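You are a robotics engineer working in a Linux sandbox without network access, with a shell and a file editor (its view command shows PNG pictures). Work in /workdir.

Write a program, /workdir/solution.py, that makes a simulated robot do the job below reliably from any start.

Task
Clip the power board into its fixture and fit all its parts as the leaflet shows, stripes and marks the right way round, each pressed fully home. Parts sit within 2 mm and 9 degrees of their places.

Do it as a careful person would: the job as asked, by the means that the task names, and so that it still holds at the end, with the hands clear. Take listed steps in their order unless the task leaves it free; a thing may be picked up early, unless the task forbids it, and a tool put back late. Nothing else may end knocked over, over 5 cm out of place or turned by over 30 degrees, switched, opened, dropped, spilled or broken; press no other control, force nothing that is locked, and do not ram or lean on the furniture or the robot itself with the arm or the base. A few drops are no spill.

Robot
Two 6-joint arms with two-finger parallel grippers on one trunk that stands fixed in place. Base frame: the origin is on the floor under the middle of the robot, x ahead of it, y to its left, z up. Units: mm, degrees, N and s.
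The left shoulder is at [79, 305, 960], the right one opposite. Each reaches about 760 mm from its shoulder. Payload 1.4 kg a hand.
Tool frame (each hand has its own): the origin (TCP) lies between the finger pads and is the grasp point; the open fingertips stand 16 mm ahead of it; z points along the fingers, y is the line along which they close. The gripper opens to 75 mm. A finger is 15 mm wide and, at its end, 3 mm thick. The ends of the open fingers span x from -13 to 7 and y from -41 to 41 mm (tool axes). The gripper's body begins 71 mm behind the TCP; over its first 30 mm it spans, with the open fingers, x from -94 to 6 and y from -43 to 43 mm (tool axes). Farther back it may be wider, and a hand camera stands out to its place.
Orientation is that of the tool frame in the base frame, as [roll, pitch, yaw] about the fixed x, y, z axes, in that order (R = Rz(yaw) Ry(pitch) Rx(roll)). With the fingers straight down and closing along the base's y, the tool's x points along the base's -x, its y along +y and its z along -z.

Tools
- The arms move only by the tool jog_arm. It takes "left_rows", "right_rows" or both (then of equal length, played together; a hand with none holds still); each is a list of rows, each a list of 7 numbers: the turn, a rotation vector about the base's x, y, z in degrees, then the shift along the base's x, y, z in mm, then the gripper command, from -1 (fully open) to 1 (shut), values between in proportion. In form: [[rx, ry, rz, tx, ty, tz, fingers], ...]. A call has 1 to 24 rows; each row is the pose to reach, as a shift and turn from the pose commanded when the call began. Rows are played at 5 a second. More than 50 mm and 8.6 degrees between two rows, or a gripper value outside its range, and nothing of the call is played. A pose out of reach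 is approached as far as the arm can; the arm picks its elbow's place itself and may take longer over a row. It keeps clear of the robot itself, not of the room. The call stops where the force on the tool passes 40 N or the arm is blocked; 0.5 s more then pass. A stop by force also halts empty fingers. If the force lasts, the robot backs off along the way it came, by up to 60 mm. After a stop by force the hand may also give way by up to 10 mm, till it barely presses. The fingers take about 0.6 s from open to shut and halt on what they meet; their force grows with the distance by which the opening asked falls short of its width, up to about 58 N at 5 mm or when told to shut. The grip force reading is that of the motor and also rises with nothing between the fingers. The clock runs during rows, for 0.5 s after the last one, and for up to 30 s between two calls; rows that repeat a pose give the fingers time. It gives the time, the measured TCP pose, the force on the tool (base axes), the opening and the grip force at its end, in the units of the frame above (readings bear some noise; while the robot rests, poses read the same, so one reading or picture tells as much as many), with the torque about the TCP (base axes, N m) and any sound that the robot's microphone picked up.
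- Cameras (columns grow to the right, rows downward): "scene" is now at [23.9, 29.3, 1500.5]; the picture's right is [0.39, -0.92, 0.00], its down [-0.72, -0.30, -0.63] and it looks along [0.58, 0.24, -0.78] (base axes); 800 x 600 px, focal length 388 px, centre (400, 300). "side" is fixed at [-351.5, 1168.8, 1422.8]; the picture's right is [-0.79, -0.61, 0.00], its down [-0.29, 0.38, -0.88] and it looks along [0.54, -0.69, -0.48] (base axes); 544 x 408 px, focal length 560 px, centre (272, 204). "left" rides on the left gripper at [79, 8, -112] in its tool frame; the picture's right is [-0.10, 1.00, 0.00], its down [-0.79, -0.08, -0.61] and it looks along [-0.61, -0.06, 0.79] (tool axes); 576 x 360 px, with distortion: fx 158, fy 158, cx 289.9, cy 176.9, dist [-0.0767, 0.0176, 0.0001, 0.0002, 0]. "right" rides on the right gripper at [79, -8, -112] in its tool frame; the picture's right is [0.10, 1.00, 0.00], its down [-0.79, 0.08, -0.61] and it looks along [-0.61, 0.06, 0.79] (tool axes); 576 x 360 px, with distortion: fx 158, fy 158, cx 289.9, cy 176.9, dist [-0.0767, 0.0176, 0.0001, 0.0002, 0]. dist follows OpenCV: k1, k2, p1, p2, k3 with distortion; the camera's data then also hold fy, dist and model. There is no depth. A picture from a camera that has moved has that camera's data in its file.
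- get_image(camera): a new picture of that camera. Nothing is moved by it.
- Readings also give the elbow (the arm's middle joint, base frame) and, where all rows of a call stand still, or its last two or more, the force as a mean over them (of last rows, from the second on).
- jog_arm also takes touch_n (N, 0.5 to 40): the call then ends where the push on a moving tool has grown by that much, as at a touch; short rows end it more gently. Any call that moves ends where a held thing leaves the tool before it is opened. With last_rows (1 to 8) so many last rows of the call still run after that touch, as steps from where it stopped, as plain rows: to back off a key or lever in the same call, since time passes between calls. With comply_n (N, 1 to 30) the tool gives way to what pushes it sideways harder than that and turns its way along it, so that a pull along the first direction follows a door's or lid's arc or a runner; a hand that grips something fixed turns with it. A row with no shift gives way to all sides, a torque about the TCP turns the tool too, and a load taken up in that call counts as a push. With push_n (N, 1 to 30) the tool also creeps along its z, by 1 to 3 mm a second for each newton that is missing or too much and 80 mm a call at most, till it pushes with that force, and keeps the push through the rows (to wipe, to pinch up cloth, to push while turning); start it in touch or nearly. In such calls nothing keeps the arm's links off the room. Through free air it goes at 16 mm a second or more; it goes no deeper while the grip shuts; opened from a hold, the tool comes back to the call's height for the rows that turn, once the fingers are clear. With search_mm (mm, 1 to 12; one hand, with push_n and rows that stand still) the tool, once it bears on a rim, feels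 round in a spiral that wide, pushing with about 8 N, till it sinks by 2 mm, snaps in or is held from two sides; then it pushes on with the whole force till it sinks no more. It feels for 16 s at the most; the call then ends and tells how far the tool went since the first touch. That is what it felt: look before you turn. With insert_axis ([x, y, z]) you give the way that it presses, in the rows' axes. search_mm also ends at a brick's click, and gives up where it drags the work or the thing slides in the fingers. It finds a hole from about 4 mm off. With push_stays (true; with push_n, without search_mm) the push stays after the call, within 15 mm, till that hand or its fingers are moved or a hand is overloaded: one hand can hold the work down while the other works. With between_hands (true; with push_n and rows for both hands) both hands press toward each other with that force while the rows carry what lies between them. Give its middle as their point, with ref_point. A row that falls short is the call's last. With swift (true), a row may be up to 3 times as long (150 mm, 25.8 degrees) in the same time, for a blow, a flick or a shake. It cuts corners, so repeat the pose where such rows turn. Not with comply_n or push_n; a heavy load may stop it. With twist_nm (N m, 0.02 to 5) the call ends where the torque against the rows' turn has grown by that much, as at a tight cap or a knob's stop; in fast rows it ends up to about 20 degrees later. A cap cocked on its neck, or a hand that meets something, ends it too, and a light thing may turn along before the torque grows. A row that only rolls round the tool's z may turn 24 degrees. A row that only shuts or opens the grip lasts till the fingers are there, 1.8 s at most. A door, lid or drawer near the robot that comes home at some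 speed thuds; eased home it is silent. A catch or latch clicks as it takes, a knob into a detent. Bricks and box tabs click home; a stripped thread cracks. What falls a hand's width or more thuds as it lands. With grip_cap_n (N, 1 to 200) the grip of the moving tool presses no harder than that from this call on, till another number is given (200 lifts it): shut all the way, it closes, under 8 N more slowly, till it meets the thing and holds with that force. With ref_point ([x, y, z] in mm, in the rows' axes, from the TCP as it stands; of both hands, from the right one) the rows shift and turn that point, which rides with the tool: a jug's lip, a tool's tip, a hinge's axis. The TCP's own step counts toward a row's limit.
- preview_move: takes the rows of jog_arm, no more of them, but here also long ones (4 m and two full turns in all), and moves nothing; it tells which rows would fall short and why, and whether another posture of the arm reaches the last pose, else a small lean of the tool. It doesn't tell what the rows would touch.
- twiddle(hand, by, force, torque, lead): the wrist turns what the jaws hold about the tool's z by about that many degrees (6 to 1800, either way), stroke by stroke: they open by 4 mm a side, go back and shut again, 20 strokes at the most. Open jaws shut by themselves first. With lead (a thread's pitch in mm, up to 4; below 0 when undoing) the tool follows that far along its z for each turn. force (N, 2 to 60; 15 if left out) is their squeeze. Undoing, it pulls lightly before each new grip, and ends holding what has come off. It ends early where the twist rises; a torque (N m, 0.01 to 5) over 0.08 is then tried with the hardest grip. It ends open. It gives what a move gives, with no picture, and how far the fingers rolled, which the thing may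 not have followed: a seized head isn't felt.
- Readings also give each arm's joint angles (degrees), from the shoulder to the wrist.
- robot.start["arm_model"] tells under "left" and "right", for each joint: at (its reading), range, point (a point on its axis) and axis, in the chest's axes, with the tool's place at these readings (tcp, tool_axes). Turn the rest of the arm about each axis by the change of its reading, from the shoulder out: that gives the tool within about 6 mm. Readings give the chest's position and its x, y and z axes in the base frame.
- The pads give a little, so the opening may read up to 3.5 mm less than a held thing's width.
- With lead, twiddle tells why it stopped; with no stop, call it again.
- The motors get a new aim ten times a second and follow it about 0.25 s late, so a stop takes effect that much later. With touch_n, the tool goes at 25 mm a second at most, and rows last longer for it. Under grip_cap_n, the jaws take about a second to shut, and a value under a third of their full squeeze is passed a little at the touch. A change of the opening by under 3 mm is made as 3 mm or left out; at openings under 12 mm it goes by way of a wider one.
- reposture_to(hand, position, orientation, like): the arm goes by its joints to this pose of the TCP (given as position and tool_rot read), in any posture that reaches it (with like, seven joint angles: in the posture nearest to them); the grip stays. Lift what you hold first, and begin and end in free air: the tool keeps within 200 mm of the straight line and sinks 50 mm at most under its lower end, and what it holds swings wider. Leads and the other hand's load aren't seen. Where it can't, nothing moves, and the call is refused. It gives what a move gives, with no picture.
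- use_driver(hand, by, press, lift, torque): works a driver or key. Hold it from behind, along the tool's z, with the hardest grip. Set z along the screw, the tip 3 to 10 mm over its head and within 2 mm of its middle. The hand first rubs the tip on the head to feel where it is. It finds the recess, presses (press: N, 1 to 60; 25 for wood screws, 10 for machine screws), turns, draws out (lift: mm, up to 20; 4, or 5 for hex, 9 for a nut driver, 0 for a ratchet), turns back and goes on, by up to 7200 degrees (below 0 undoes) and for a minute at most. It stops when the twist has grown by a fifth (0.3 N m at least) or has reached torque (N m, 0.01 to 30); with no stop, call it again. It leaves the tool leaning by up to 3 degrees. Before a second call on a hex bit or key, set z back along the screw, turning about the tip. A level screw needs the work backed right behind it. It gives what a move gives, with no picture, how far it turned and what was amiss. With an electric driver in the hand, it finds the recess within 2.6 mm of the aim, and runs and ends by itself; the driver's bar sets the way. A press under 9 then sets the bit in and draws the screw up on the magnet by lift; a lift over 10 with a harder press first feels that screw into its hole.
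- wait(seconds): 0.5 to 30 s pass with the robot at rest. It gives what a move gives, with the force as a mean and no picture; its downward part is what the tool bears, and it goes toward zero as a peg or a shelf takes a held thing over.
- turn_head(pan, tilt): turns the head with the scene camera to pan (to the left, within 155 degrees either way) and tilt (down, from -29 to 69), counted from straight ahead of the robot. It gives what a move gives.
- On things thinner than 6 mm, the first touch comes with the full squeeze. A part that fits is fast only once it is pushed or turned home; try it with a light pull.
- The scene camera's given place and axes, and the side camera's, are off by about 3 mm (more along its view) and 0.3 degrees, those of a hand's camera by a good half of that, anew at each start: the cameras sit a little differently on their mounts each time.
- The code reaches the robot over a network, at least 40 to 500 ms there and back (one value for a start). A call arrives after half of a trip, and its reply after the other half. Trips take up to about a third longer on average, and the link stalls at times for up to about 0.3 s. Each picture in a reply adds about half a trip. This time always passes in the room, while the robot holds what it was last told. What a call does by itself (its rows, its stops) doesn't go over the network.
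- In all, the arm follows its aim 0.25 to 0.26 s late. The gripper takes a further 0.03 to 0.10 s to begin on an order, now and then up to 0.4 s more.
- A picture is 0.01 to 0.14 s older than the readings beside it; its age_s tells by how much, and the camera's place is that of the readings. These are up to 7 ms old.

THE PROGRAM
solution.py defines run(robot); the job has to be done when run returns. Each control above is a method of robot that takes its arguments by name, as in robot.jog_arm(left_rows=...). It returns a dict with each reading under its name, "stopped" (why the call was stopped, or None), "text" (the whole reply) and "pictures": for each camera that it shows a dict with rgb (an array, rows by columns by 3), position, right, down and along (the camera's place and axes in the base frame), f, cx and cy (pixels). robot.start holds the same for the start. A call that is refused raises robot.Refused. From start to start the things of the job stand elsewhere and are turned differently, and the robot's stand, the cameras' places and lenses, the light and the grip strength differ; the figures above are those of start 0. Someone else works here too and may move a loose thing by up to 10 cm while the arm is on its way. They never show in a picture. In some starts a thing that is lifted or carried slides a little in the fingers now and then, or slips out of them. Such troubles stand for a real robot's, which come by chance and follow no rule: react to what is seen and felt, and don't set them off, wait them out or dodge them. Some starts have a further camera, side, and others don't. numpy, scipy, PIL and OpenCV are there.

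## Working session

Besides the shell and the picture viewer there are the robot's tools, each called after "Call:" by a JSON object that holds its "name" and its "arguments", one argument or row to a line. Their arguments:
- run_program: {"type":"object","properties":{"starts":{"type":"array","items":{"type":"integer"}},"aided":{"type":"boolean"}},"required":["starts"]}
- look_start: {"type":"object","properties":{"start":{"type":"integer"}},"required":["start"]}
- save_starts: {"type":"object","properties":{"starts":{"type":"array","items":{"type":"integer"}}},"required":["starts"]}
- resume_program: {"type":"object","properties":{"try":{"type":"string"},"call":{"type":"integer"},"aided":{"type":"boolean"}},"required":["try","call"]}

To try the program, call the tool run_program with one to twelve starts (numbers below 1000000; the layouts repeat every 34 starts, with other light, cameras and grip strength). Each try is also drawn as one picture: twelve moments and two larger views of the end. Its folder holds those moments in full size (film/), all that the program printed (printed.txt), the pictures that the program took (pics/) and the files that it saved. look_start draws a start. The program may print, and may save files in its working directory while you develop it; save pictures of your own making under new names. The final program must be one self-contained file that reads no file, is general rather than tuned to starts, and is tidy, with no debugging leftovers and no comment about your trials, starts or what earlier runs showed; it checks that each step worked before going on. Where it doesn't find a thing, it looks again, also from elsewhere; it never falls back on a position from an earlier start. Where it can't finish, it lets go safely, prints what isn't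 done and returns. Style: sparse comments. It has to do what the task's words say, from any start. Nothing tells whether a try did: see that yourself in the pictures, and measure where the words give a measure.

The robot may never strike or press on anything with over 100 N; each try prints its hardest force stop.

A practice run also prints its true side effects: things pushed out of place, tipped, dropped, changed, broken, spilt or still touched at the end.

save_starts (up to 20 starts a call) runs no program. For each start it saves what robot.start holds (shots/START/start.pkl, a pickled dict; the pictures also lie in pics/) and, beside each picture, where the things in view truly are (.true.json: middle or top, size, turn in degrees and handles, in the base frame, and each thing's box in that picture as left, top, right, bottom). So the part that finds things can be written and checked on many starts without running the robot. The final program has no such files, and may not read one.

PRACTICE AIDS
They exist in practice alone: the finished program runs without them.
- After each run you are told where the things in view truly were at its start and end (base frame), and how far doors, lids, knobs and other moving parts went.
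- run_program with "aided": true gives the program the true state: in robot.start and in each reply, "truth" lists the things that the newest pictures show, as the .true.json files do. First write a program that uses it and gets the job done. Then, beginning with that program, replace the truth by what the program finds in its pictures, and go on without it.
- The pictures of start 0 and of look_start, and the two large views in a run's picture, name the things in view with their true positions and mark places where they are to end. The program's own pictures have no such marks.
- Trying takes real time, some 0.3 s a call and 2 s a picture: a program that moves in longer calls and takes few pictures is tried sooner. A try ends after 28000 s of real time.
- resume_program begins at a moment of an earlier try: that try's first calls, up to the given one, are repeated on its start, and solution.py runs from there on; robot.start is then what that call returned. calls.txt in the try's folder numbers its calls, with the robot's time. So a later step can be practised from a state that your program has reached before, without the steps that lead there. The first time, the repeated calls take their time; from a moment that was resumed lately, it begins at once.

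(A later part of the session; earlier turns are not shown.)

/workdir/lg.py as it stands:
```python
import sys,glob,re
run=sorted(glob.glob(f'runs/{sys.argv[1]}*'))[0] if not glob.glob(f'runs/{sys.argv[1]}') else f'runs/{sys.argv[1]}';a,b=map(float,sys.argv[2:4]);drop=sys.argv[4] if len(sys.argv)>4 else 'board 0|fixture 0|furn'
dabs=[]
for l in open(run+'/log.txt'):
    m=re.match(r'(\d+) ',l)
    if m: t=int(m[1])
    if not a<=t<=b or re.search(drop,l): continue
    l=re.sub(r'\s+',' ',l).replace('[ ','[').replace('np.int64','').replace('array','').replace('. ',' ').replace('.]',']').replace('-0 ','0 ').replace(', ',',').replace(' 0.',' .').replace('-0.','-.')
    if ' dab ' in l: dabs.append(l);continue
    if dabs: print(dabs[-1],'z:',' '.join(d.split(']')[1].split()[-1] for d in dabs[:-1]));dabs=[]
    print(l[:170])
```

```bash
cd /workdir; cat src/i_work.py
```

```text
# ---------------------------------------------------------------- handling

def raised(T, height):
    """A tool pose lifted without taking a finger toward what lies between them."""
    return shifted(T, height * unit(UP - T[2, 1] * T[:3, 1]))


def squared(kind, T):
    """How a part comes to sit in the tool frame when the fingers shut on it, and its width there."""
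    across = T[1, :3]
    axis = int(np.argmax(np.abs(across)))
    if kind.axis is None or axis == kind.axis:
        normal = np.sign(across[axis]) * np.eye(3)[axis]
    else:
        normal, axis = unit(across * (np.arange(3) != kind.axis)), 1
    face = next(face for face in (*kind.pinches, *kind.makeshift, kind.ends) if face.across == axis)
    T = turned(T, rotation(np.cross(T[:3, :3] @ normal, (0, 1, 0))), apply(T, face.centre))
    return shifted(T, (0, -apply(T, face.centre)[1], 0)), round(2 * face.half[axis])


class Hunt:
    """The search for the holes that a held thing goes into: it is dabbed down wherever they are likeliest to be.

    A spot is a shift along x and y and a turn, given as the way that it takes the pins."""

    def __init__(self, bench, part, base, seat, level, doubt):
        self.bench, self.arm, self.part, self.base, self.seat = bench, part.holder, part, base, seat
        self.spin = part.kind.alike[np.argmin(angle(base.T @ seat @ part.kind.alike, part.world))]
        self.lever = max(max(map(norm, part.model.legs), default=90), 11)
        self.guesses = CHANCE.multivariate_normal(np.zeros(6), doubt, 600)[:, [0, 1, 5]] * (1, 1, self.lever) * CHANCE.choice((1, 1, 2), (600, 1))
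        self.level, self.highest, self.landings, self.bias, self.spot = level, level + 2.2, np.zeros((0, 4)), np.zeros(3), None

    def over(self, *heights):
        turn = rz(self.spot[2] / self.lever)
        return [self.base.T @ self.seat @ pose(turn, (*self.spot[:2], self.level + z)) @ self.spin @ inv(self.part.T) for z in heights]

    def stance(self):
        """The thing's spot and height by the camera alone, as a load bends the arm more than it reads."""
        view, board = View(self.bench, self.arm), self.part is self.bench.board
        self.view = view
        off = inv(view.glance(self.base) @ self.seat) @ (view.glance(self.part) if board else self.part.world) @ inv(self.spin)
        return np.r_[off[:2, 3], heading(off) * self.lever, apply(off, BOARD_CORNERS * board)[:, 2].max()]

    def likeliest(self):
        """The best spot to try next; where it has dipped a little, the place was right and the turn wrong."""
        close = np.exp(-cdist(self.guesses, self.landings[:, :3]) ** 2)
        above, z = np.exp(-cdist(self.guesses[:, :2], self.landings[:, :2]) ** 2), self.landings[:, 3]
        dipped = (z < self.level - 1) | (z < np.minimum(maximum_filter(z, 3), self.level) - 0.45) & (self.part.kind.axis == 2)
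        odds = np.where(dipped, 0.15 + above - 0.7 * close, 1 - 0.6 * close - 0.3 * above).prod(1)
        return self.guesses[np.argmax(np.exp(-cdist(self.guesses, self.guesses) ** 2 / 1.5) @ odds)]

    def dab(self, push, spot=None):
        """Sets the thing down once; gives how far it sank."""
        rise = [] if self.spot is None else self.over(-2, -1, 0, 2, 4)
        self.spot = (self.likeliest() if spot is None else spot) - self.bias
        try:
            self.arm.settle(*self.over(6), 2, via=rise + self.over(6))
        except Trouble:
            self.arm.reset()
            self.arm.settle(*self.over(6), 2)
        self.arm.bear(push, apply(self.base.T @ self.seat, self.part.model.middle), *self.over(4, 2.5, 1, -0.5, -2))
        self.landings = np.r_[self.landings, [self.stance()]]
        self.bias += (self.landings[-1, :3] - self.spot - self.bias) / (min(len(self.landings), 4) + 0.4)
        self.level = min(np.percentile(self.landings[:, 3], 70, method="higher"), self.highest)
        self.bench.dabbed(self.part, len(self.landings), self.spot, self.landings[-1], self.level)
        return self.level - self.landings[-1, 3]

    def leave(self):
        self.arm.glide(*self.over(-2, 0, 3, 6, 35), step=10)


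class Worker(Planner):
    def look(self, arm, *things, least=0.4):
        view = View(self, arm)
        return all([view.observe(thing, least) for thing in things])

    def examine(self, view, part):
        """Finds a part that may have shifted, and which way round it is."""
        scale = 0.4 if part is self.board else 1
        if not part.holder:
            self.belief.blur(part, part.doubt((1.5, 1.5, 0.1), (0.3, 0.3, 3 * scale)))
        for least in (0.5, 0.6):
            if part.rivals:
                view.weigh(part)
            if view.observe(part, least):
                return True
            self.belief.blur(part, part.doubt((3, 0.05, 3), (1, 9 * scale, 1)) if part.holder else part.doubt((6, 6, 0.5), (2, 2, 10 * scale)))
        return False

    def check(self, part):
        """Looks at a loose part from new sides till it is clear how it lies; tells whether it came to that."""
        arm, misses = self.nearer(part.middle), 0
        self.make_way(arm, part.middle)
        for _ in range(3):
            if not self.face(arm, part):
                break
            view, before = View(self, arm), part.T
            if self.examine(view, part):
                if not part.doubtful and angle(before, part.T) < 12:
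                    return True
            elif part is self.board or not self.refind(view, part):
                misses += 1
                if misses > 1:
                    self.forget(part)
        return False

    def refind(self, view, part):
        found = self.classify(view.picture(part), part.middle, [part.name])
        for score, _, name, guesses in found:
            if name == part.name and score > 0.6 * found[0][0]:
                self.recognise(view, part, guesses)
                return True
        return False

    def meet(self, part, options, distance):
        """Brings a held part and the other hand together; gives the option that this came to."""
        giver, taker = part.holder, self.other(part.holder)
        for A, option in self.meetings(part, options, distance) if len(options) else []:
            goal = giver.joints(A)
            if not self.passable(giver, goal) or self.room(giver, A[None]) < 20:
                self.park(taker)
            now, giver.q = giver.q, goal
            clear = self.passable(taker, taker.joints(back(part.world @ option.T[0], distance)))
            giver.q = now
            if clear:
                self.travel(giver, goal)
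                self.travel(taker, back(part.world @ option.T[0], distance), min(option.width[0] + 15, 75) if distance else None)
                return option

    def gauge(self, part):
        """Shows a held part to the other hand's camera, to learn how it sits in the fingers."""
        arm, helper = part.holder, self.other(part.holder)
        self.belief.blur(part, part.doubt((1.5, 0, 1.5), (0.3, 4, 0.3)) + spread(0, 11 * (np.arange(3) == part.kind.axis)))
        for k in range(4):
            if not self.meet(part, self.showings(part), 0):
                self.park(helper)
                continue
            views, before = [View(self, helper), View(self, arm)], part.T
            for view in views:
                view.take_bearings()
            seen = all([self.examine(view, part) for view in views])
            part.gauged = views[1].in_hand(part, part.T).T
            sure = not part.doubtful and self.belief.of(part)[5, 5] < rad(2) ** 2
            if seen and angle(before, part.T) < 8 and norm(before[:3, 3] - part.T[:3, 3]) < 4 and (sure or k > 1):
                return
        if part.gauged is None:
            part.gauged = View(self, arm).in_hand(part, part.T).T

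    def unmoved(self, part, view):
        """Whether a part still sits in the fingers as it was gauged."""
        now, then = view.in_hand(part, part.gauged), view.in_hand(part, part.gauged, 0.04)
        a, b = (view.picture().project(apply(view.arm.tool @ T, part.model.hull)) for T in (now.T, part.gauged))
        moved = self.slid(norm(a - b, axis=1).mean()) > 1.8 + 0.7 * part.slides and now.gain > then.gain + 15
        if moved or max(now.match, then.match) < 0.3 - 0.15 * part.slides:
            part.gauged, part.slides = None, part.slides + 1
        return part.gauged is not None

    def slid(self, x):
        return x

    def seize(self, arm, part):
        arm.grip(0)
        T, width = squared(part.kind, inv(arm.tool) @ part.world)
        if not width - 4.5 - PIN * (abs(T[1, 2]) > 0.9) < arm.gap < width + 3:
            arm.grip(min(width + 14, 75))
            return False
        giver, opening = part.holder, part.width + 12
        part.put(T, spread((1.2, 0.1, 1.2), (0.7, 3, 0.7), pose(T[:3, :3].T, apply(inv(T), TIP))), arm)
        part.width, part.merit, part.tried, part.proof = width, 1, [], UNPROVEN
        arm.clamped, arm.weight = arm.gap, part.kind.weight
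        if giver:
            giver.grip(opening)
        return True

    def release(self, part, spare=12, rise=40):
        arm = part.holder
        part.put(part.world, spread(1, 20 / norm(part.model.box.half) + 0.5, pose(None, part.model.middle)))
        arm.grip(part.width + spare)
        arm.glide(raised(arm.tool, 12), raised(arm.tool, rise), step=10)

    def lift(self, part):
        """Takes a gripped part up, pulling harder while it holds on; tells whether it came free."""
        arm, level = part.holder, part.holder.tip[2] + 15
        arm.glide(raised(arm.tool, 10), shifted(arm.tool, 35 * UP), step=10)
        for pull in (14, 20, 26, 32):
            if arm.tip[2] < level:
                arm.bear(-pull, part.middle)
                arm.bear(0, part.middle)
        return arm.tip[2] > level - 5

    def prise(self, part):
        """Levers a part's pins out by tipping it over its foot, which holds down what they are stuck in."""
        arm, start = part.holder, part.holder.tool
        _, turn, side = max((*np.ravel(self.leverage(arm, part, part.grasp, side)), side) for side in (1, -1))
        way, edge = foot(part, start, side)
        arm.bear(13, edge)
        for turns in np.linspace(0, turn, 13)[1:].reshape(3, 4):
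            arm.bear(13, edge, *tipped(start, way, edge, turns))
        arm.bear(0, edge)

    def drags(self, arm, plate):
        """Whether a plate follows a little move of a hand."""
        before, way = View(self, arm).picture(), plate[1][:3, :3] @ np.sign(apply(inv(plate[1]), self.fixture.middle))
        arm.glide(shifted(arm.tool, 8 * way), step=5)
        return rides_along(before, View(self, arm).picture(), np.r_[arm.tip[:2], TABLE + 9])

    def extract(self, part):
        """Takes a gripped part up from where it stands or lies; leaves it there if its pins don't let go."""
        arm, plate, start = part.holder, self.anchorage(part), part.holder.tool
        if plate or not self.lift(part):
            self.prise(part)
            low = arm.tool
            if not self.lift(part) or plate and self.drags(arm, plate):
                arm.glide(low, start, step=10)
                self.release(part)
                raise Trouble(f"the {part.name} is stuck")
        part.unsettle()
        part.suspect(part.kind.flips, -50)

    def pick(self, arm, part, grasp):
        G, twist = grasp.T[0], 1 - np.abs(grasp.T[0, :3, 1]).max() if part.kind.axis is None else 0
        part.tried.append(G)
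        self.make_way(arm, part.middle)
        self.travel(arm, raised(part.T @ G, 30), min(grasp.width[0] + 15 + 80 * twist, 75))
        view, before = View(self, arm), part.T
        seen, part.dazzling = self.examine(view, part) or view.in_place(part) or part.dazzling, False
        if not seen or norm(apply(before, part.model.middle) - part.middle) > 12 or angle(before, part.T) > 20:
            part.dazzling = self.check(part) and not seen and part.lies_at(before, 4, 6)
            return False
        arm.settle(raised(part.T @ G, 10), 2, 10)
        self.look(arm, part)
        arm.settle(part.T @ G, 1.2, 5)
        held = self.seize(arm, part)
        if held and part is not self.board:
            self.extract(part)
        else:
            arm.glide(raised(arm.tool, 10), shifted(arm.tool, 35 * UP), step=10)
        if not held:
            self.forget(part)
        return True

    def shove(self, part):
        """Pushes a thing that can't be gripped where it lies a little way, with the shut fingers."""
        arm = self.nearer(part.middle)
        for way, touch in self.shoves(arm, part):
            self.make_way(arm, part.middle)
            self.travel(arm, shifted(touch, 30 * UP), 4)
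            arm.settle(touch, 2)
            arm.glide(*[shifted(touch, d * way + z * UP) for d, z in ((30, 0), (24, 2), (24, 30))], step=5)
            part.put(shifted(part.T, 22 * way), part.doubt((8, 8, 3), (4, 4, 15)))
            part.unsettle()
            return self.check(part)
        self.forget(part, "can't be got at")

    def forget(self, part, why="is not where it was"):
        if part is self.board:
            self.board = None
        else:
            self.parts.remove(part)
            self.duds.append((part.name, part.middle))
        raise Trouble(f"the {part.name} {why}")

    def put_down(self, part, place):
        arm = part.holder
        self.make_way(arm, place[:3, 3])
        self.travel(arm, shifted(place, 25 * UP) @ inv(part.T))
        arm.glide(*[shifted(place, z * UP) @ inv(part.T) for z in (6, 3, 0, -2, -3.5)], step=8)
        self.release(part)
        part.put(place, part.doubt((5, 5, 1), (4, 4, 8)))
        part.unsettle()
        self.examine(View(self, arm), part)
        self.check(part)

    def hand_over(self, part, options):
        """Passes a part to the other hand; tells whether there is a way to."""
        giver, taker = part.holder, self.other(part.holder)
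        grasp = self.meet(part, options, 55)
        if not grasp:
            return False
        view = View(self, giver)
        view.take_bearings()
        if not self.unmoved(part, view):
            return True
        for distance in (25, 8, 0):
            view = View(self, taker)
            view.take_bearings()
            if not view.observe(part, 0.4) and distance > 20:
                part.gauged = None
                return True
            taker.settle(back(part.world @ grasp.T[0], distance), 1 + distance / 15, 5 + distance / 4)
        free = giver if self.seize(taker, part) else taker
        free.glide(back(free.tool, 15), back(free.tool, 55), step=10)
        if free is taker:
            raise Trouble(f"the {taker.hand} hand got no hold of the {part.name}")
        return True

    def dabbed(self, *a):
        pass

    def press(self, arm, point, kind):
        """Bears down harder and harder till something snaps, short of the force at which the robot would back off."""
        start = arm.tool
        for push in [push for push in (8, 17, *range(23, 48 * kind.snaps, 4)) if push > arm.push]:
            if self.rig.snapped or not arm.bear(push, point, start) or norm(arm.force) > 33:
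                break
            self.pressed(arm, push)
        arm.bear(0, point, shifted(start, min((arm.tool - start)[2, 3], 0) * UP))
        self.pressed(arm, 0)

    def pressed(self, *a):
        pass

    def lay_on(self, part, slot):
        """Sets the fuse down on its clips, again and again till it is midway between the holder's ends."""
        hunt = Hunt(self, part, self.board, slot.entry, 0, np.eye(6))
        for k in range(16):
            hunt.dab(1, np.zeros(3))
            if (np.abs(hunt.landings[-1, :2]) < np.array([0.35, 1.2]) + 0.04 * k).all():
                return True
        hunt.leave()
        return False

    def poke(self, arm, touch, point, kind):
        """Presses on a point with the fingertips."""
        arm.opening = 10
        arm.settle(shifted(touch, 9 * UP), 0.8)
        arm.glide(*[shifted(touch, z * UP) for z in (7, 5, 3, 1, -1)])
        self.press(arm, point, kind)
        arm.glide(shifted(arm.tool, 15 * UP), step=10)
        arm.opening = 44
        arm.glide(shifted(arm.tool, 25 * UP), step=10)

    def snap_in(self, arm, part, slot, R):
        """Presses the fuse through its clips, if it lies right on them."""
        view = View(self, arm)
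        view.observe(self.board)
        entry = self.board.T @ slot.entry
        part.put(entry, spread((2, 1, 2), 3))
        seen, off = view.observe(part, 0.4), (inv(entry) @ part.T)[:3, 3]
        self.dabbed(part, 99, off, off, seen)
        for depth in (3, 4) if not seen or (np.abs(off) < (1, 2.5, 9)).all() else ():
            if not self.rig.snapped:
                point = entry[:3, 3] - depth * UP
                self.poke(arm, pose(R, point - R @ (0.75, 0, 21)), point, part.kind)
        if not self.rig.snapped:
            raise Trouble("the fuse doesn't snap in")

    def tamp(self, arm, part):
        """Presses on a part's top."""
        point = apply(part.T, (*part.model.middle[:2], part.model.box.corners[:, 2].max()))
        for touch in self.touches(arm, point, part)[:1]:
            self.make_way(arm, point)
            self.travel(arm, shifted(touch, 20 * UP), 10)
            self.look(arm, self.board)
            self.poke(arm, touch, point, part.kind)

    def feel_in(self, hunt, slot, toward):
        """Dabs till the pins drop in, and presses. The first dab goes wide, to learn how high the part stands on its pins."""
        arm, part, snaps = hunt.arm, hunt.part, hunt.part.kind.snaps
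        push, presses = 12 if snaps else 7, 0
        hunt.dab(push, (-3.5 * np.sign(slot.place[0]), 0, 0))
        hunt.guesses += 0.6 * (hunt.level - PIN - 0.2) * toward * (hunt.level > 2.5)
        for k in range(15):
            if self.rig.snapped or k > 2 and hunt.level < 1.3 or k > 4 and hunt.level >= hunt.highest:
                break
            sunk = hunt.dab(push)
            if sunk > (0.9 - 0.15 * snaps if hunt.level > 1.3 else 3):
                if snaps or sunk < 3.8:
                    self.press(arm, part.middle, part.kind)
                    sunk, presses = hunt.level - hunt.stance()[3], presses + (snaps and sunk > 1.2)
                if sunk > 4.6 or self.unmoved(part, hunt.view) and sunk > 3.3 + snaps:
                    return True
                if part.gauged is None or arm.adrift or presses > 1:
                    break
        return False

    def push_home(self, part, slot):
        """Finds the holes and presses the part in; lifts it clear again if that fails."""
        arm, home = part.holder, False
        toward = unit(apply(inv(self.board.T @ slot.seat), arm.eye) * (1, 1, 0))
        doubt = part.doubt((0.55, 0.45, 0.55), (0.7, 2, 0.7)) + spread(0, (0, 0, 4 * (part.kind.axis == 2)))
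        doubt[:3, :3] += 0.4 * np.outer(toward, toward)
        hunt = Hunt(self, part, self.board, slot.seat, PIN, doubt)
        with suppress(Trouble):
            home = self.feel_in(hunt, slot, toward)
        if home or self.rig.snapped:
            arm.bear(0, part.middle)
            return True
        hunt.leave()
        return False

    def insert(self, part, slot):
        """Fits the part that a hand holds; tells whether it got to try."""
        arm, fuse = part.holder, part.name == "fuse"
        seat = slot.entry @ part.kind.alike[self.fitting(arm, part, self.board.T @ slot.entry, part.grasp)[1][0]]
        goal = self.board.T @ seat
        self.make_way(arm, goal[:3, 3])
        high = next(h for h in (14, 24, 34, 44, 54) if h > 50 or self.room(arm, (shifted(goal, h * UP) @ inv(part.T))[None], True)[0] > 8)
        self.travel(arm, shifted(goal, high * UP) @ inv(part.T))
        view = View(self, arm)
        view.observe(self.board)
        if not self.unmoved(part, view):
            return False
        arm.settle(shifted(self.board.T @ seat, high * UP) @ inv(part.T), 1.5)
        self.rig.snapped = False
        if not (self.lay_on if fuse else self.push_home)(part, slot):
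            part.gauged = None
            part.suspect(part.kind.flips, -5)
            raise Trouble(f"the {part.name} doesn't go in")
        R = arm.tool[:3, :3]
        self.release(part, 12 if fuse else 6)
        if fuse:
            self.snap_in(arm, part, slot, R)
        part.slot, part.rivals, part.credit = slot, [], 40
        part.put(self.board.T @ slot.seat, part.doubt(0.3, 0.5))
        for presser in (arm, self.other(arm)):
            if part.kind.snaps and not self.rig.snapped:
                self.tamp(arm := presser, part)
        part.proof = FELT if self.rig.snapped or not part.kind.snaps else UNPROVEN
        self.audit(arm, part)
        return True

    def strayed(self, part, picture, gain):
        """Whether a fitted part shows as well beside its seat as in it; then that is where it is taken to be."""
        part.T, middle = self.board.T @ part.slot.seat, part.model.middle
        for _, T in Search(picture, part.middle, norm(part.model.box.half), 16).best(part.model, [part.T], 1):
            rival = fit(picture, part.model, T, spread((1, 1, 0.5), (1, 1, 2), pose(None, middle)))
            if norm((apply(rival.T, middle) - part.middle)[:2]) > 3 and rival.gain > gain - 5:
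                part.T = rival.T
                return True
        return False

    def sits(self, part, view):
        """Whether a picture shows a part down in its seat, level and the right way round; the more is known of it, the less is asked."""
        seat, picture, middle = self.board.T @ part.slot.seat, view.picture(part), part.model.middle
        found = fit(picture, part.model, seat, part.doubt((0.7, 0.7, 3), (3, 3, 1)))
        self.note(view, part, found)
        if not part.kind.snaps and self.strayed(part, picture, found.gain):
            return False
        off, eye, axis = inv(seat) @ found.T, apply(inv(seat), view.arm.eye), 0 if part.kind.axis == 0 else 2
        self.turned_round(off)
        way = apply(off, middle) - middle
        shift = norm(np.cross(way, unit(eye - middle))) if part.proof >= FELT else abs(way[2])
        most, tilt = (3, 15) if part.proof >= SEEN else (2.2, 7)
        if part.proof == SETTLED:
            return found.convincing(0.25)
        if not (found.convincing(0.4) or found.match > 0.7) or shift > most or off[axis, axis] < math.cos(rad(tilt)):
            return False
        right, wrong = (fit(picture, part.model, seat @ pose(rz(a)), spread(0.7, 1), (0.7, 0, 0)).gain for a in (0, math.pi))
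        part.credit += (right - wrong) * part.kind.marked
        part.eyes.append(eye)
        part.proof = max(part.proof, SEEN)
        return part.credit > 0

    def fitted(self):
        return [part for part in self.parts if part.slot]

    def audit(self, arm, *parts):
        """Makes sure that some parts sit right, and the other fitted ones in sight; what doesn't counts as loose again."""
        view = View(self, arm)
        if view.observe(self.board):
            parts += tuple(part for part in self.fitted() if part not in parts and view.shows(part))
        amiss = [part for part in parts if not self.sits(part, view)]
        for part in list(amiss):
            for looker in (arm, arm, self.other(arm), self.other(arm)):
                if part in amiss and self.face(looker, part):
                    view = View(self, looker)
                    view.observe(self.board)
                    amiss = [other for other in amiss if not ((other is part or view.shows(other)) and self.sits(other, view))]
        for part in amiss:
            part.slot = None
            part.put(part.T, part.doubt(3, 6))
            part.suspect(part.kind.flips, -10)
        if amiss:
            raise Trouble(f"the {amiss[0].name} doesn't sit right")

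    def turned_round(self, *a):
        pass
```

```bash
cd /workdir; cat src/h_plan.py; python lg.py 053_start541 1500 2150
```

```text
# ---------------------------------------------------------------- choosing grasps

HANDING = 1.0
TURNS = Rotation.random(1500, random_state=0).as_matrix()


def back(T, distance):
    return T @ pose(None, (0, 0, -distance))


def letdown(part, G):
    """The cost of grasps that are like those that have failed on a part."""
    return sum(0.5 * (angle(G.T, T) < 25) for T in part.tried[1:][-3:])


def foot(part, tools, side):
    """The way toward one of the fingers on a standing part, and the edge of its foot on that side."""
    way, base = unit(side * tools[..., :3, 1] * (1, 1, 0)), part.world[:3, 3]
    along = unit(way @ part.world[:3, :3] * (1, 1, 0))
    return way, base + (along * (along @ part.model.hull.T).max(-1, keepdims=True)) @ part.world[:3, :3].T


def tipped(tools, way, edge, turn):
    R = Rotation.from_rotvec(rad(turn)[..., None] * np.cross(UP, way)).as_matrix()
    return pose(R, edge) @ pose(None, -edge) @ tools


class Planner(Scout):
    def reach(self, arm, part, G, places, spare, leeway=0, tolls=0):
        """What it costs to have each grasp on a part at the best of some places, and which place that is."""
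        cost, where = np.full(len(G), np.inf), np.zeros(len(G), int)
        down = np.einsum("pk,gkc->pgc", places[:, 2, :3], G.T[:, :3, 1:3])
        p, g = np.nonzero((np.abs(down[..., 0]) < 0.45) & (down[..., 1] < -0.3))
        p, g = np.array([p, g])[:, draw(G.cost[g], 20000)]
        W = places[p] @ G.T[g]
        free = np.minimum(slack(arm.hand, arm.joints(W)), slack(arm.hand, arm.joints(shifted(W, 25 * UP))) + 2) - leeway
        own = np.where(free > 1, 2.5 / np.maximum(free, 1), np.inf) + 3 * down[p, g, 0] ** 2 + np.broadcast_to(tolls, len(places))[p]
        for width in np.unique(G.width):
            balls = bulk(arm.hand, width + spare, leeway)
            which = np.flatnonzero(G.width[g] == width)
            own[which] += 0.3 * tight(height(W[which], balls), 0.3)
            order = which[draw(own[which] + G.cost[g[which]], len(which))]
            own[order[800:]], which = np.inf, order[:800][np.isfinite(own[order[:800]])]
            own[which] += tight(clearance(W[which], balls, self.obstacles(part), 8.0), 0.7)
        order = np.argsort(-own)
        cost[g[order]], where[g[order]] = own[order], p[order]
        return cost, where

    def fitting(self, arm, part, goal, G, leeway=0):
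        if part.name == "fuse":
            G = replace(G, cost=np.where(G.width > 20, G.cost, np.inf))
        cost, where = self.reach(arm, part, G, goal @ part.kind.alike, 6, leeway)
        tools = goal @ part.kind.alike[where] @ G.T
        steep = unit(apply(tools, arm.seat[:3, 3]) - self.fixture.T[:3, 3])[:, 2]
        cost += 6 * part.kind.snaps * np.maximum(tools[:, 2, 2] + 0.75, 0) + 12 * np.maximum(0.36 - steep, 0)
        return np.where(np.isfinite(G.cost), cost, np.inf), where

    def onward(self, arm, part, goal, G, depth):
        """The grasps that lead to a goal with no more than so many hand-overs, with the cost of the rest."""
        direct = G.plus(self.fitting(arm, part, goal, G, 4)[0])
        if not depth or not len(G):
            return direct
        takers = self.onward(self.other(arm), part, goal, grasps(part.kind), depth - 1).sample(110)
        some = G.sample(110)
        handed = some.plus(HANDING + (together(arm.hand, some, takers) + takers.cost).min(1, initial=np.inf))
        return Grasps.join([direct, handed]).plus(0)

    def picks(self, arm, part):
        G = grasps(part.kind)
        G = G.plus(self.reach(arm, part, G, part.T[None], 13)[0] + letdown(part, G))
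        if len(G) and self.anchorage(part):
            worth = np.maximum(*(self.leverage(arm, part, G, side)[0] for side in (1, -1)))
            return G.plus(5 * (worth.max() - worth) + 3 * (1 + (part.T @ G.T)[:, 2, 2]))
        return G

    def anchorage(self, part):
        """The plate that a part's pins are stuck in, if they are."""
        low = part.model.legs and part.world[2, 2] > 0.7 and apply(part.world, part.model.legs)[:, 2].min() < TABLE + 16
        for model, T in self.furniture if low else ():
            if model is not REST and (np.abs(apply(inv(T) @ part.world, part.model.legs)) < model.box.half + 8)[:, :2].all(1).any():
                return model, T

    def leverage(self, arm, part, G, side):
        """How well each grasp levers a standing part out by tipping it toward a finger, and how far it tips it."""
        tools, plate, full = part.world @ G.T, self.anchorage(part), np.maximum(deg(np.arctan(11 / G.width)), 20)
        (way, edge), balls = foot(part, tools, side), bulk(arm.hand, G.width.min())
        able, share, footing = np.ones(len(G), bool), 0, 1
        for k in range(1, 5):
            T = tipped(tools, way, edge, full * k / 4)
            able &= np.minimum(*(slack(arm.hand, arm.joints(shifted(T, z * UP))) for z in (0, 35))) > 3
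            able &= np.minimum(height(T, balls), clearance(T, balls, self.obstacles(part), 8.0)) > -2
            share = share + able / 4
        if plate:
            spots = apply(inv(plate[1]), edge + np.arange(0, 100, 10)[:, None, None] * way)
            footing = 0.05 + (np.abs(spots) < plate[0].box.half)[..., :2].all(2).mean(0)
        return (share + 2 * way @ part.world[:3, 2]) * footing, share * full

    def rough_picks(self, arm, part):
        """Grasps that need not be square to a part: the fingers turn it as they shut."""
        if part is self.board or self.anchorage(part):
            return self.picks(arm, part)
        top = max([*part.T[:3, :3].T, *-part.T[:3, :3].T], key=lambda axis: axis[2])
        sets, tilts = [], [np.eye(3)] + [rotation(np.cross(top, UP))] * (part.kind.axis is None and int(top[2] < 0.99))
        for turn, tilt in itertools.product((-28, -14, 0, 14, 28), tilts):
            twisted = turned(part.T, rz(rad(turn)) @ tilt, part.middle)
            for G in (grasps(part.kind), grasps(part.kind, True)):
                G = G.plus(self.reach(arm, part, G, twisted[None], 13 + abs(turn) // 3)[0] + angle(twisted, part.T) / 20)[:40]
                G.T = inv(part.T) @ twisted @ G.T
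                sets.append(G[[clearance(T[None], bulk(arm.hand, min(width + 15 + abs(turn) // 3, 75)), [(part.model, np.eye(4))])[0] > 2.5
                               for T, width in zip(G.T, G.width)]])
        G = Grasps.join(sets)
        return G.plus(letdown(part, G))

    def touches(self, arm, point, part=None):
        """Tool poses with the fingertips at a point, which may be on a part; the most upright first."""
        yaw, lean = (g.ravel() for g in np.meshgrid(range(0, 360, 10), range(0, 62, 3)))
        R = aim(yaw, lean)
        poses, balls = pose(R, point - R @ (0.75, 0, 16) + np.outer(5.75 * np.sin(rad(lean)), UP)), bulk(arm.hand, 10)
        free = np.minimum(*(slack(arm.hand, arm.joints(shifted(poses, z * UP))) for z in (0, 30)))
        good = (free > 3) & (np.minimum(height(poses, balls), clearance(poses, balls, self.obstacles(part))) > 1.5)
        return poses[good][np.argsort((lean + 60 / np.maximum(free, 1))[good])]

    def shoves(self, arm, part):
        """Ways to push a part along, each with the tool pose to begin at; those toward the fixture and toward more room first."""
        hull, home = apply(part.T, part.model.hull) - part.middle, unit(self.fixture.middle - part.middle)
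        ways = rz(rad(np.arange(0, 360, 20)))[:, :, 0]
        room = clearance(pose(None, 22 * ways + 6 * UP) @ part.T, rim(part.model, np.eye(4)), self.obstacles(part), 15.0)
        for way in ways[draw(-ways @ home - room / 5, len(ways))]:
            for touch in self.touches(arm, part.middle + ((hull @ way).min() - 13) * way + (hull[:, 2].min() + 4) * UP)[:1]:
                if slack(arm.hand, arm.joints(shifted(touch, 30 * way))) > 2:
                    yield way, touch

    def first_grasp(self, part, goal):
        """The cost, the hand and the grasp with which a part is best taken up on its way to a goal."""
        picks, best = {arm: self.picks(arm, part) for arm in self.arms.values()}, (np.inf, None, None)
        for depth, enough in enumerate((2.0, 3.5, 0) if part is not self.board else (0,)):
            for arm, G in picks.items():
                G = self.onward(arm, part, goal, G, depth)
                if len(G) and G.cost[0] < best[0]:
                    best = G.cost[0], arm, G[:1]
            if best[0] < enough:
                break
        return best

    def best_place(self, part, goal, places, tolls=0):
        """From which of some places a part is best taken to its goal, and at what cost."""
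        best = np.inf, places[0]
        for depth, enough in enumerate((2.5, 0) if part is not self.board else (0,)):
            for arm in self.arms.values():
                G = self.onward(arm, part, goal, grasps(part.kind), depth).sample(400)
                cost, where = self.reach(arm, part, G, places, 13, 3, tolls - np.min(tolls))
                if (cost + G.cost).min(initial=np.inf) < best[0]:
                    best = (cost + G.cost).min(), places[where[np.argmin(cost + G.cost)]]
            if best[0] < enough:
                break
        return best

    def takings(self, part, goal):
        """The grasps with which the other hand may take a part over."""
        giver, taker, G = part.holder, self.other(part.holder), grasps(part.kind)
        direct = self.onward(taker, part, goal, G, 0).sample(1500)
        direct = direct.plus(HANDING + together(giver.hand, part.grasp, direct)[0])
        if direct.cost.min(initial=np.inf) < 4:
            return direct.sample(12)
        some = G.sample(2000)
        some = self.onward(taker, part, goal, some.plus(HANDING + together(giver.hand, part.grasp, some)[0]), 1)
        return Grasps.join([direct, some]).sample(12)

    def showings(self, part):
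        """Poses of the other hand, in a held part's frame, from which it sees what the holder's own camera can't."""
        arm, helper, n, striped = part.holder, self.other(part.holder), 1500, part.kind.axis == 2
        R, middle = TURNS[CHANCE.permutation(len(TURNS))[:n]], part.model.middle
        sight = (R @ ry(rad(CHANCE.uniform(-28, -8, n))) @ rx(rad(CHANCE.uniform(-20, 20, n))))[:, :, 2]
        far = CHANCE.uniform(95, 150, n)
        cameras = middle - far[:, None] * sight
        T, holder = pose(R, cameras) @ inv(helper.seat), [(gripper(arm.hand, part.width), inv(part.T))]
        own = unit(middle - apply(inv(part.T), arm.seat[:3, 3]))
        cost = far / 80 + 3 * hidden(part.model, np.eye(4), cameras, holder) + 3 * (sight @ own) ** 2 - np.abs(sight @ part.T[1, :3])
        cost += sum(1.5 * np.maximum(sight @ unit(middle - eye), 0) ** 4 for eye in part.eyes[-3:])
        cost += np.maximum(sight[:, 2] + 0.55, 0) * (2.5 if part.doubtful or striped else 0.8)
        cost -= striped * 1.5 * (1 - abs(part.T[1, 0]) / 2) * sight[:, 0]
        cost += np.where(clearance(T, bulk(helper.hand, round(helper.gap)), holder + [(part.model, np.eye(4))]) > 22, 0, np.inf)
        return Grasps(T, np.full(n, round(helper.gap)), np.zeros(n)).plus(cost)[:60]

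    def meetings(self, part, options, distance):
        """Poses of the holder, each with an option that the other hand can get to from some distance back; the best first."""
        giver, taker = part.holder, self.other(part.holder)
        spots = np.array(list(itertools.product(range(310, 551, 60), range(-240, 241, 80), (TABLE + 90, TABLE + 140))))
        spots = spots[np.argsort(self.exposure(spots) + norm(spots[:, :2] - (370, 0), axis=1) / 300)[:20]]
        places = pose(TURNS, spots[:, None]).reshape(-1, 4, 4) @ pose(None, -part.model.middle)
        places = places[slack(giver.hand, giver.joints(places @ inv(part.T))) > 10]
        places, options = places[CHANCE.integers(len(places), size=40000)], options[CHANCE.integers(len(options), size=40000)]
        A, B = places @ inv(part.T), places @ options.T
        qa, qb = giver.joints(A), taker.joints(B)
        free = np.minimum(slack(giver.hand, qa), slack(taker.hand, qb))
        over = np.abs(apply(inv(self.fixture.T), places[:, :3, 3])[:, :2]) < (130, 95)
        cost = options.cost + 12 / np.maximum(free, 1e-3) + 0.7 * (A[:, 2, 2] + (B @ taker.seat)[:, 2, 2]) + places[:, 2, 3] / 250
        cost += 0.3 * over.all(1) + 1.5 * self.exposure(places[:, :3, 3]) + 0.15 * np.abs(qa - giver.q).max(1)
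        best = np.argsort(cost)[:min(300, (free > 8).sum())]
        A, B, options = A[best], B[best], options[best]
        ok = apart(giver.hand, qa[best], qb[best]) > 20
        for arm, T, gap in ((giver, A, part.width), (taker, B, min(options.width.max(initial=0) + 16, 75))):
            for poses in (T, back(T, distance)):
                balls = bulk(arm.hand, gap)
                ok &= (slack(arm.hand, arm.joints(poses)) > 5) & (height(poses, balls) > 28)
                ok &= clearance(poses, balls, self.obstacles(part)) > 26
        return [(A[k], options[[k]]) for k in np.flatnonzero(ok)[:10]]

1513 see 306 r four-way .9 438 .95 [0 0 -1 1 0 -1] 
1513 see 307 l four-way .88 156 .79 [0 0 0 0 0 0] 
1513 see 308 l four-way .89 152 .79 [0 0 0 0 0 0] 
1513 gauged [-4.9 .1 22.4 -.6 143.3 -.5] moved [-.1 .1 -.6 .5 .2 -.3] 
1513 plan four-way terminal .16 inf None 
1524 see 310 l four-way .85 117 .89 
1524 see 311 l four-way .86 121 .89 
1524 shift .32 
1538 dab 2 [0.7 0 -.1] [0.4 -.9 0 5.6] 5.97  z: 6
1538 !! ['heard: snap'] 
1543 !! ['heard: pop'] 
1549 dab 3 [0.1 .4 0 ] [-3 3.4 .3 4.2] 5.97  z: 
1552 press 0 [1.7 -.4 -1 ] [60.2 -43.9 1.7] 
1552 see 316 l four-way .81 39 .78 
1552 see 317 l four-way .6 7 .81 
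1552 shift 2.6 
1557 see 319 l four-way .37 -152 .48 
1557 sits False 7 [0.6 1.8 .3 3.7 -.6 .3] 40 
1557 see 320 l relay .87 393 .94 
1557 sits True 6 [0.3 1 -1.1 2.2 .7 0 ] 268 
1557 see 321 l small cap .87 303 .93 
1557 sits True 3 [-.6 .4 -.8 -.3 1.9 -.4] 686 
1562 see 323 l four-way .19 -586 .11 
1562 sits False 7 [-1.1 -6.7 4.8 -19.5 6.2 0 ] 40 
1564 see 325 l four-way .13 -620 .18 
1564 sits False 7 [-1 -6.4 4.9 -14.9 6.1 2 ] 40 
1575 see 327 r four-way .16 -876 .13 
1575 sits False 7 [-.9 -3.1 2.9 -10.5 5.2 1 ] 40 
1578 see 329 r four-way .2 -950 .18 
1578 sits False 7 [-.6 -3.2 2.2 -13.9 4.4 .4] 40 
1578 TROUBLE the four-way terminal doesn't sit right @fill.fit_part.insert 
1579 weigh 4 [(1,-10,-442),(3,-10,-599),(0,0,-814),(2,-10,-943)] 
1579 see 330 r four-way .27 -840 .18 [0 0 0 0 0 0] 
1579 weigh 4 [(1,-10,-440),(3,-10,-596),(0,0,-812),(2,-10,-944)] 
1579 see 331 r four-way .27 -843 .18 [0 0 0 0 0 0] 
1579 ident 332 [468.5 -48 ] four-way 1943 M0.49 m0.77 p0.97 | 
1579 weigh 5 [(0,0,504),(2,0,32),(4,0,-152),(1,0,-333)] 
1593 see 333 r four-way .89 501 .99 [0 -1 1 0 -12 0] 
1597 see 334 r four-way .76 315 .93 [0 0 1 0 -1 0] 
1597 plan four-way terminal 3.2 right ((40),([0 ,14.3,20.9,88.3,-88.3,54.7])) 
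1616 see 335 l four-way .92 133 .93 [1 0 1 0 -1 0] 
1618 see 336 l four-way .92 65 .91 [-1 0 0 0 0 0] 
1622 seize left True 39.1 40 [-.3 0 0 0 -.1 .1] 
1624 weigh 4 [(0,0,167),(3,-50,186),(1,-50,-1),(2,-50,-9)] 
1624 see 337 l four-way .94 167 .92 [0 1 0 1 0 0] 
1638 weigh 2 [(0,0,397),(1,-31,219)] 
1638 see 338 l four-way .92 398 .86 [0 0 0 1 0 0] 
1642 see 339 l four-way .9 754 .99 [0 0 0 0 0 0] 
1642 plan four-way terminal 2.07 left ((40),([0 ,11.5,10.9,69.1,-69.1,69.4])) 
1648 see 340 l four-way .93 376 .98 [0 0 0 0 0 0] 
1650 see 341 l four-way .92 384 .98 [0 0 0 0 0 0] 
1652 seize left True 39.1 40 [-1.2 0 0 0 -.2 -.2] 
1667 weigh 4 [(0,0,143),(2,-50,-13),(3,-50,-38),(1,-50,-102)] 
1667 see 343 r four-way .93 142 .94 [0 0 -1 -1 0 0] 
1667 see 344 l four-way .85 181 .96 [0 0 0 -1 0 0] 
1667 see 345 l four-way .84 183 .96 [0 0 0 -1 0 0] 
1667 gauged [0 11.8 11.9 70.6 -70.4 68.6] moved [0 -.6 -.1 -1.8 0 -.2] 
1667 plan four-way terminal inf 1.68 None 
1676 see 347 l four-way .84 265 .98 
1676 see 348 l four-way .84 260 .98 
1676 shift .14 
1676 see 349 r four-way .87 141 .92 [0 0 0 0 0 0] 
1678 see 350 r four-way .89 153 .93 [0 0 0 0 0 0] 
1679 see 351 r four-way .91 172 .92 [0 0 0 0 0 0] 
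1683 seize right True 13.2 14 [0.2 -.1 -.2 -.2 0 .1] 
1699 see 353 l four-way .91 506 .98 [-1 0 0 1 0 0] 
1699 see 354 r four-way .86 168 .86 [0 0 0 0 0 0] 
1699 see 355 r four-way .86 168 .86 [0 0 0 0 0 0] 
1699 gauged [4.3 .3 21.5 177.7 0 -20.3] moved [-1 .2 .2 1.2 .4 -.1] 
1699 plan four-way terminal .26 inf None 
1714 see 357 r four-way .85 151 .87 
1714 see 358 r four-way .84 126 .84 
1714 shift .4 
1725 dab 2 [0.7 -1.6 0 ] [1.6 -.3 .3 -2 ] 3.65  z: 3.7
1726 press 17 [-1.2 -.4 18.7] [64.6 -45.1 -2.2] 
1728 press 23 [0.2 .2 22 ] [63 -45.6 -1.8] 
1729 press 27 [0.4 .5 28.6] [63 -46.8 -3.5] 
1730 press 31 [-.7 .8 27.4] [64.7 -48.5 -6.5] 
1732 press 35 [-.4 1 28 ] [64 -49.1 -7.1] 
1733 press 39 [0.6 1.5 30.8] [64.5 -48 -6.2] 
1734 !! ['stopped in row 2 (right hand): the force on the tool passed its limit at 48 N (the readings are from after the stop); the commanded pose is now the me'] 
1735 press 0 [0.7 .5 5.9] [65.2 -49.1 -10.7] 
1752 !! ['heard: snap'] 
1753 press 8 [0.4 .4 7.1] 
1755 press 0 [-2 -.1 .6] 
1757 see 364 r four-way .89 276 .96 
1757 sits True 7 [-1 -.8 2.3 -.6 -.3 -.5] 56 
1757 see 365 r header .92 106 .97 
1757 sits True 0 [-.2 -.6 .7 -1.9 .6 .3] 203 
1757 see 366 r relay .88 266 .84 
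1757 sits True 6 [-1.6 -.9 1.6 -2.5 4.2 .5] 437 
1757 see 367 r fuse .93 243 .97 
1757 sits True 1 [0.9 -1.5 4.4 0 .3 .2] 40 
1757 see 368 r small cap .91 144 .86 
1757 sits True 3 [-1 -.8 -1.3 -1.7 .5 .3] 724 
1757 see 369 r relay .53 -125 .02 
1757 sits False 5 [1.1 -3.2 3.8 -15.1 2.5 .1] 149 
1757 see 370 r small cap .82 71 .87 
1757 sits True 4 [1 -.3 -.1 -1.4 -1 .1] 264 
1761 see 372 r relay .28 -393 -.1 
1761 sits False 5 [-2 -5.8 4.8 -14.5 -.7 -.7] 149 
1763 see 374 r relay .29 -365 -.09 
1763 sits False 5 [-1.8 -5.4 4.9 -13.1 -1 -.4] 149 
1774 see 376 l relay .31 -273 -.03 
1774 sits False 5 [0.2 -1 2 .2 .2 -2.9] 149 
1776 see 378 l relay .38 -237 .06 
1776 sits False 5 [3.6 1.3 -3.8 3.7 5.4 1.2] 149 
1776 TROUBLE the relay doesn't sit right @fill.fit_part.insert 
1778 weigh 4 [(1,-10,-94),(2,-10,-151),(0,0,-217),(3,-10,-228)] 
1778 see 379 l relay .36 -247 .04 [0 0 0 0 0 0] 
1778 weigh 4 [(1,-10,-108),(2,-10,-154),(0,0,-205),(3,-10,-226)] 
1778 see 380 l relay .36 -254 .05 [0 0 0 0 0 0] 
1778 ident 381 [459.6 35.5] relay 1502 M0.31 m0.73 p0.92 | 
1778 weigh 8 [(0,0,583),(5,0,449),(7,0,407),(4,0,393)] 
1789 see 382 l relay .78 344 .94 [1 0 -1 1 -2 4] 
1789 plan relay .42 left ((13),([-5.5,0 ,24.2,0 ,143.7,0 ])) 
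1796 see 383 l relay .87 230 .86 [0 1 -1 0 -1 -3] 
1799 see 384 l relay .88 217 .86 [1 0 0 0 -1 0] 
1803 !! ['heard: thud,thud'] 
1804 !! ['heard: thud,thud,thud,thud'] 
1806 seize left False 27.0 13 [0 0 0 0 0 0] 
1807 TROUBLE the relay is not where it was @fit_part.fetch.pick 
1825 ident 386 [652.1 50.6] relay 808 M0.33 m0.69 p0.90 | 
1825 weigh 8 [(0,0,197),(3,0,179),(2,0,174),(1,0,173)] 
1831 weigh 4 [(0,0,90),(3,-17,51),(1,-23,-5),(2,-22,-29)] 
1831 see 387 l relay .74 89 .85 [2 -1 2 -1 1 -1] 
1831 plan relay inf None None 
1837 weigh 2 [(0,0,-35),(1,-57,-35)] 
1837 see 388 l relay .8 -42 .68 [0 0 1 1 -1 0] 
1840 see 389 l relay .82 10 .6 [0 0 1 0 0 0] 
1847 seize left True 28.9 29 [1.4 0 0 0 -13.5 .1] 
1849 weigh 4 [(0,0,143),(1,-56,122),(3,-50,44),(2,-50,42)] 
1849 see 390 l relay .84 146 .75 [-1 -1 1 -1 2 0] 
1860 see 391 l relay .74 101 .86 [1 0 2 0 6 0] 
1863 see 392 l relay .83 234 .79 [1 0 -1 1 0 0] 
1863 plan relay 2.25 left ((29),([0 ,-10.9,0 ,-33.3,33.3,85.5])) 
1867 see 393 l relay .66 111 .89 [-1 0 1 0 0 0] 
1870 see 394 l relay .72 71 .89 [0 0 0 0 0 0] 
1874 seize left True 28.0 29 [0.7 0 0 0 .2 .2] 
1887 weigh 4 [(0,0,21),(1,-50,-3),(3,-50,-13),(2,-50,-27)] 
1887 see 396 r relay .8 20 .8 [1 -3 -1 -4 -1 0] 
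1887 see 397 l relay .9 114 .75 [0 1 0 1 0 0] 
1887 see 398 l relay .9 113 .75 [0 1 0 1 0 0] 
1887 gauged [-.1 -10.5 1.5 -30.6 31.7 86.3] moved [0.1 -1.2 -.2 -2.7 -.7 0 ] 
1887 plan relay inf 1.71 None 
1903 see 399 l relay .24 -41 .46 
1903 see 400 l relay .79 -13 .91 
1903 shift 8.1 
1903 see 402 r relay .76 42 .9 [0 -1 1 0 0 0] 
1905 see 404 r relay .78 62 .83 [0 0 -1 1 0 0] 
1907 see 406 r relay .84 59 .88 [0 0 0 0 0 0] 
1910 seize right True 12.4 13 [0 -.2 .1 -.3 0 -.1] 
1926 see 408 l relay .74 199 .93 [0 0 1 -1 1 0] 
1926 see 409 r relay .92 83 .8 [0 0 0 0 0 0] 
1926 see 410 r relay .9 84 .8 [0 0 0 0 0 0] 
1926 gauged [4.6 -.2 23.2 -169.9 -.4 56.6] moved [-.6 -.2 0 -1 .9 .1] 
1926 plan relay .14 inf None 
1938 see 412 r relay .86 31 .82 
1938 see 413 r relay .85 23 .8 
1938 shift .55 
2032 dab 16 [2.9 .3 -.2] [1.2 1.5 -.2 4 ] 3.41  z: 1.6 3 3.1 3.6 3.2 3.1 3.3 3.1 3 3 3.5 3.4 2.8 3.3 3.6
2034 TROUBLE the relay doesn't go in @go_on_to.fill.fit_part 
2043 weigh 4 [(0,0,80),(1,-5,19),(2,-5,15),(3,-5,-1)] 
2043 see 431 l relay .82 85 .84 [1 0 0 0 0 0] 
2043 see 432 r relay .87 83 .92 [-1 0 0 0 0 0] 
2043 see 433 r relay .85 80 .91 [-1 0 0 0 0 0] 
2043 gauged [4.8 -.1 23.4 -170.2 -.4 57.3] moved [-.1 .1 -.2 .5 -.4 -.2] 
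2043 plan relay .13 inf None 
2052 see 435 r relay .84 27 .84 
2052 see 436 r relay .83 14 .81 
2052 shift 1.54 
2139 dab 16 [-1 -1.8 0 ] [-1.3 -1.1 -.1 3.1] 3.71  z: 4 3.7 3.7 4 3.5 3.2 3.7 3.6 2.9 3.4 3.3 3.4 3.7 3.1 3.6
2142 TROUBLE the relay doesn't go in @go_on_to.fill.fit_part 
2150 weigh 4 [(0,0,54),(3,-5,37),(1,-5,34),(2,-5,31)] 
2150 see 453 r relay .93 55 .4 [-1 2 0 1 1 -1] 
```

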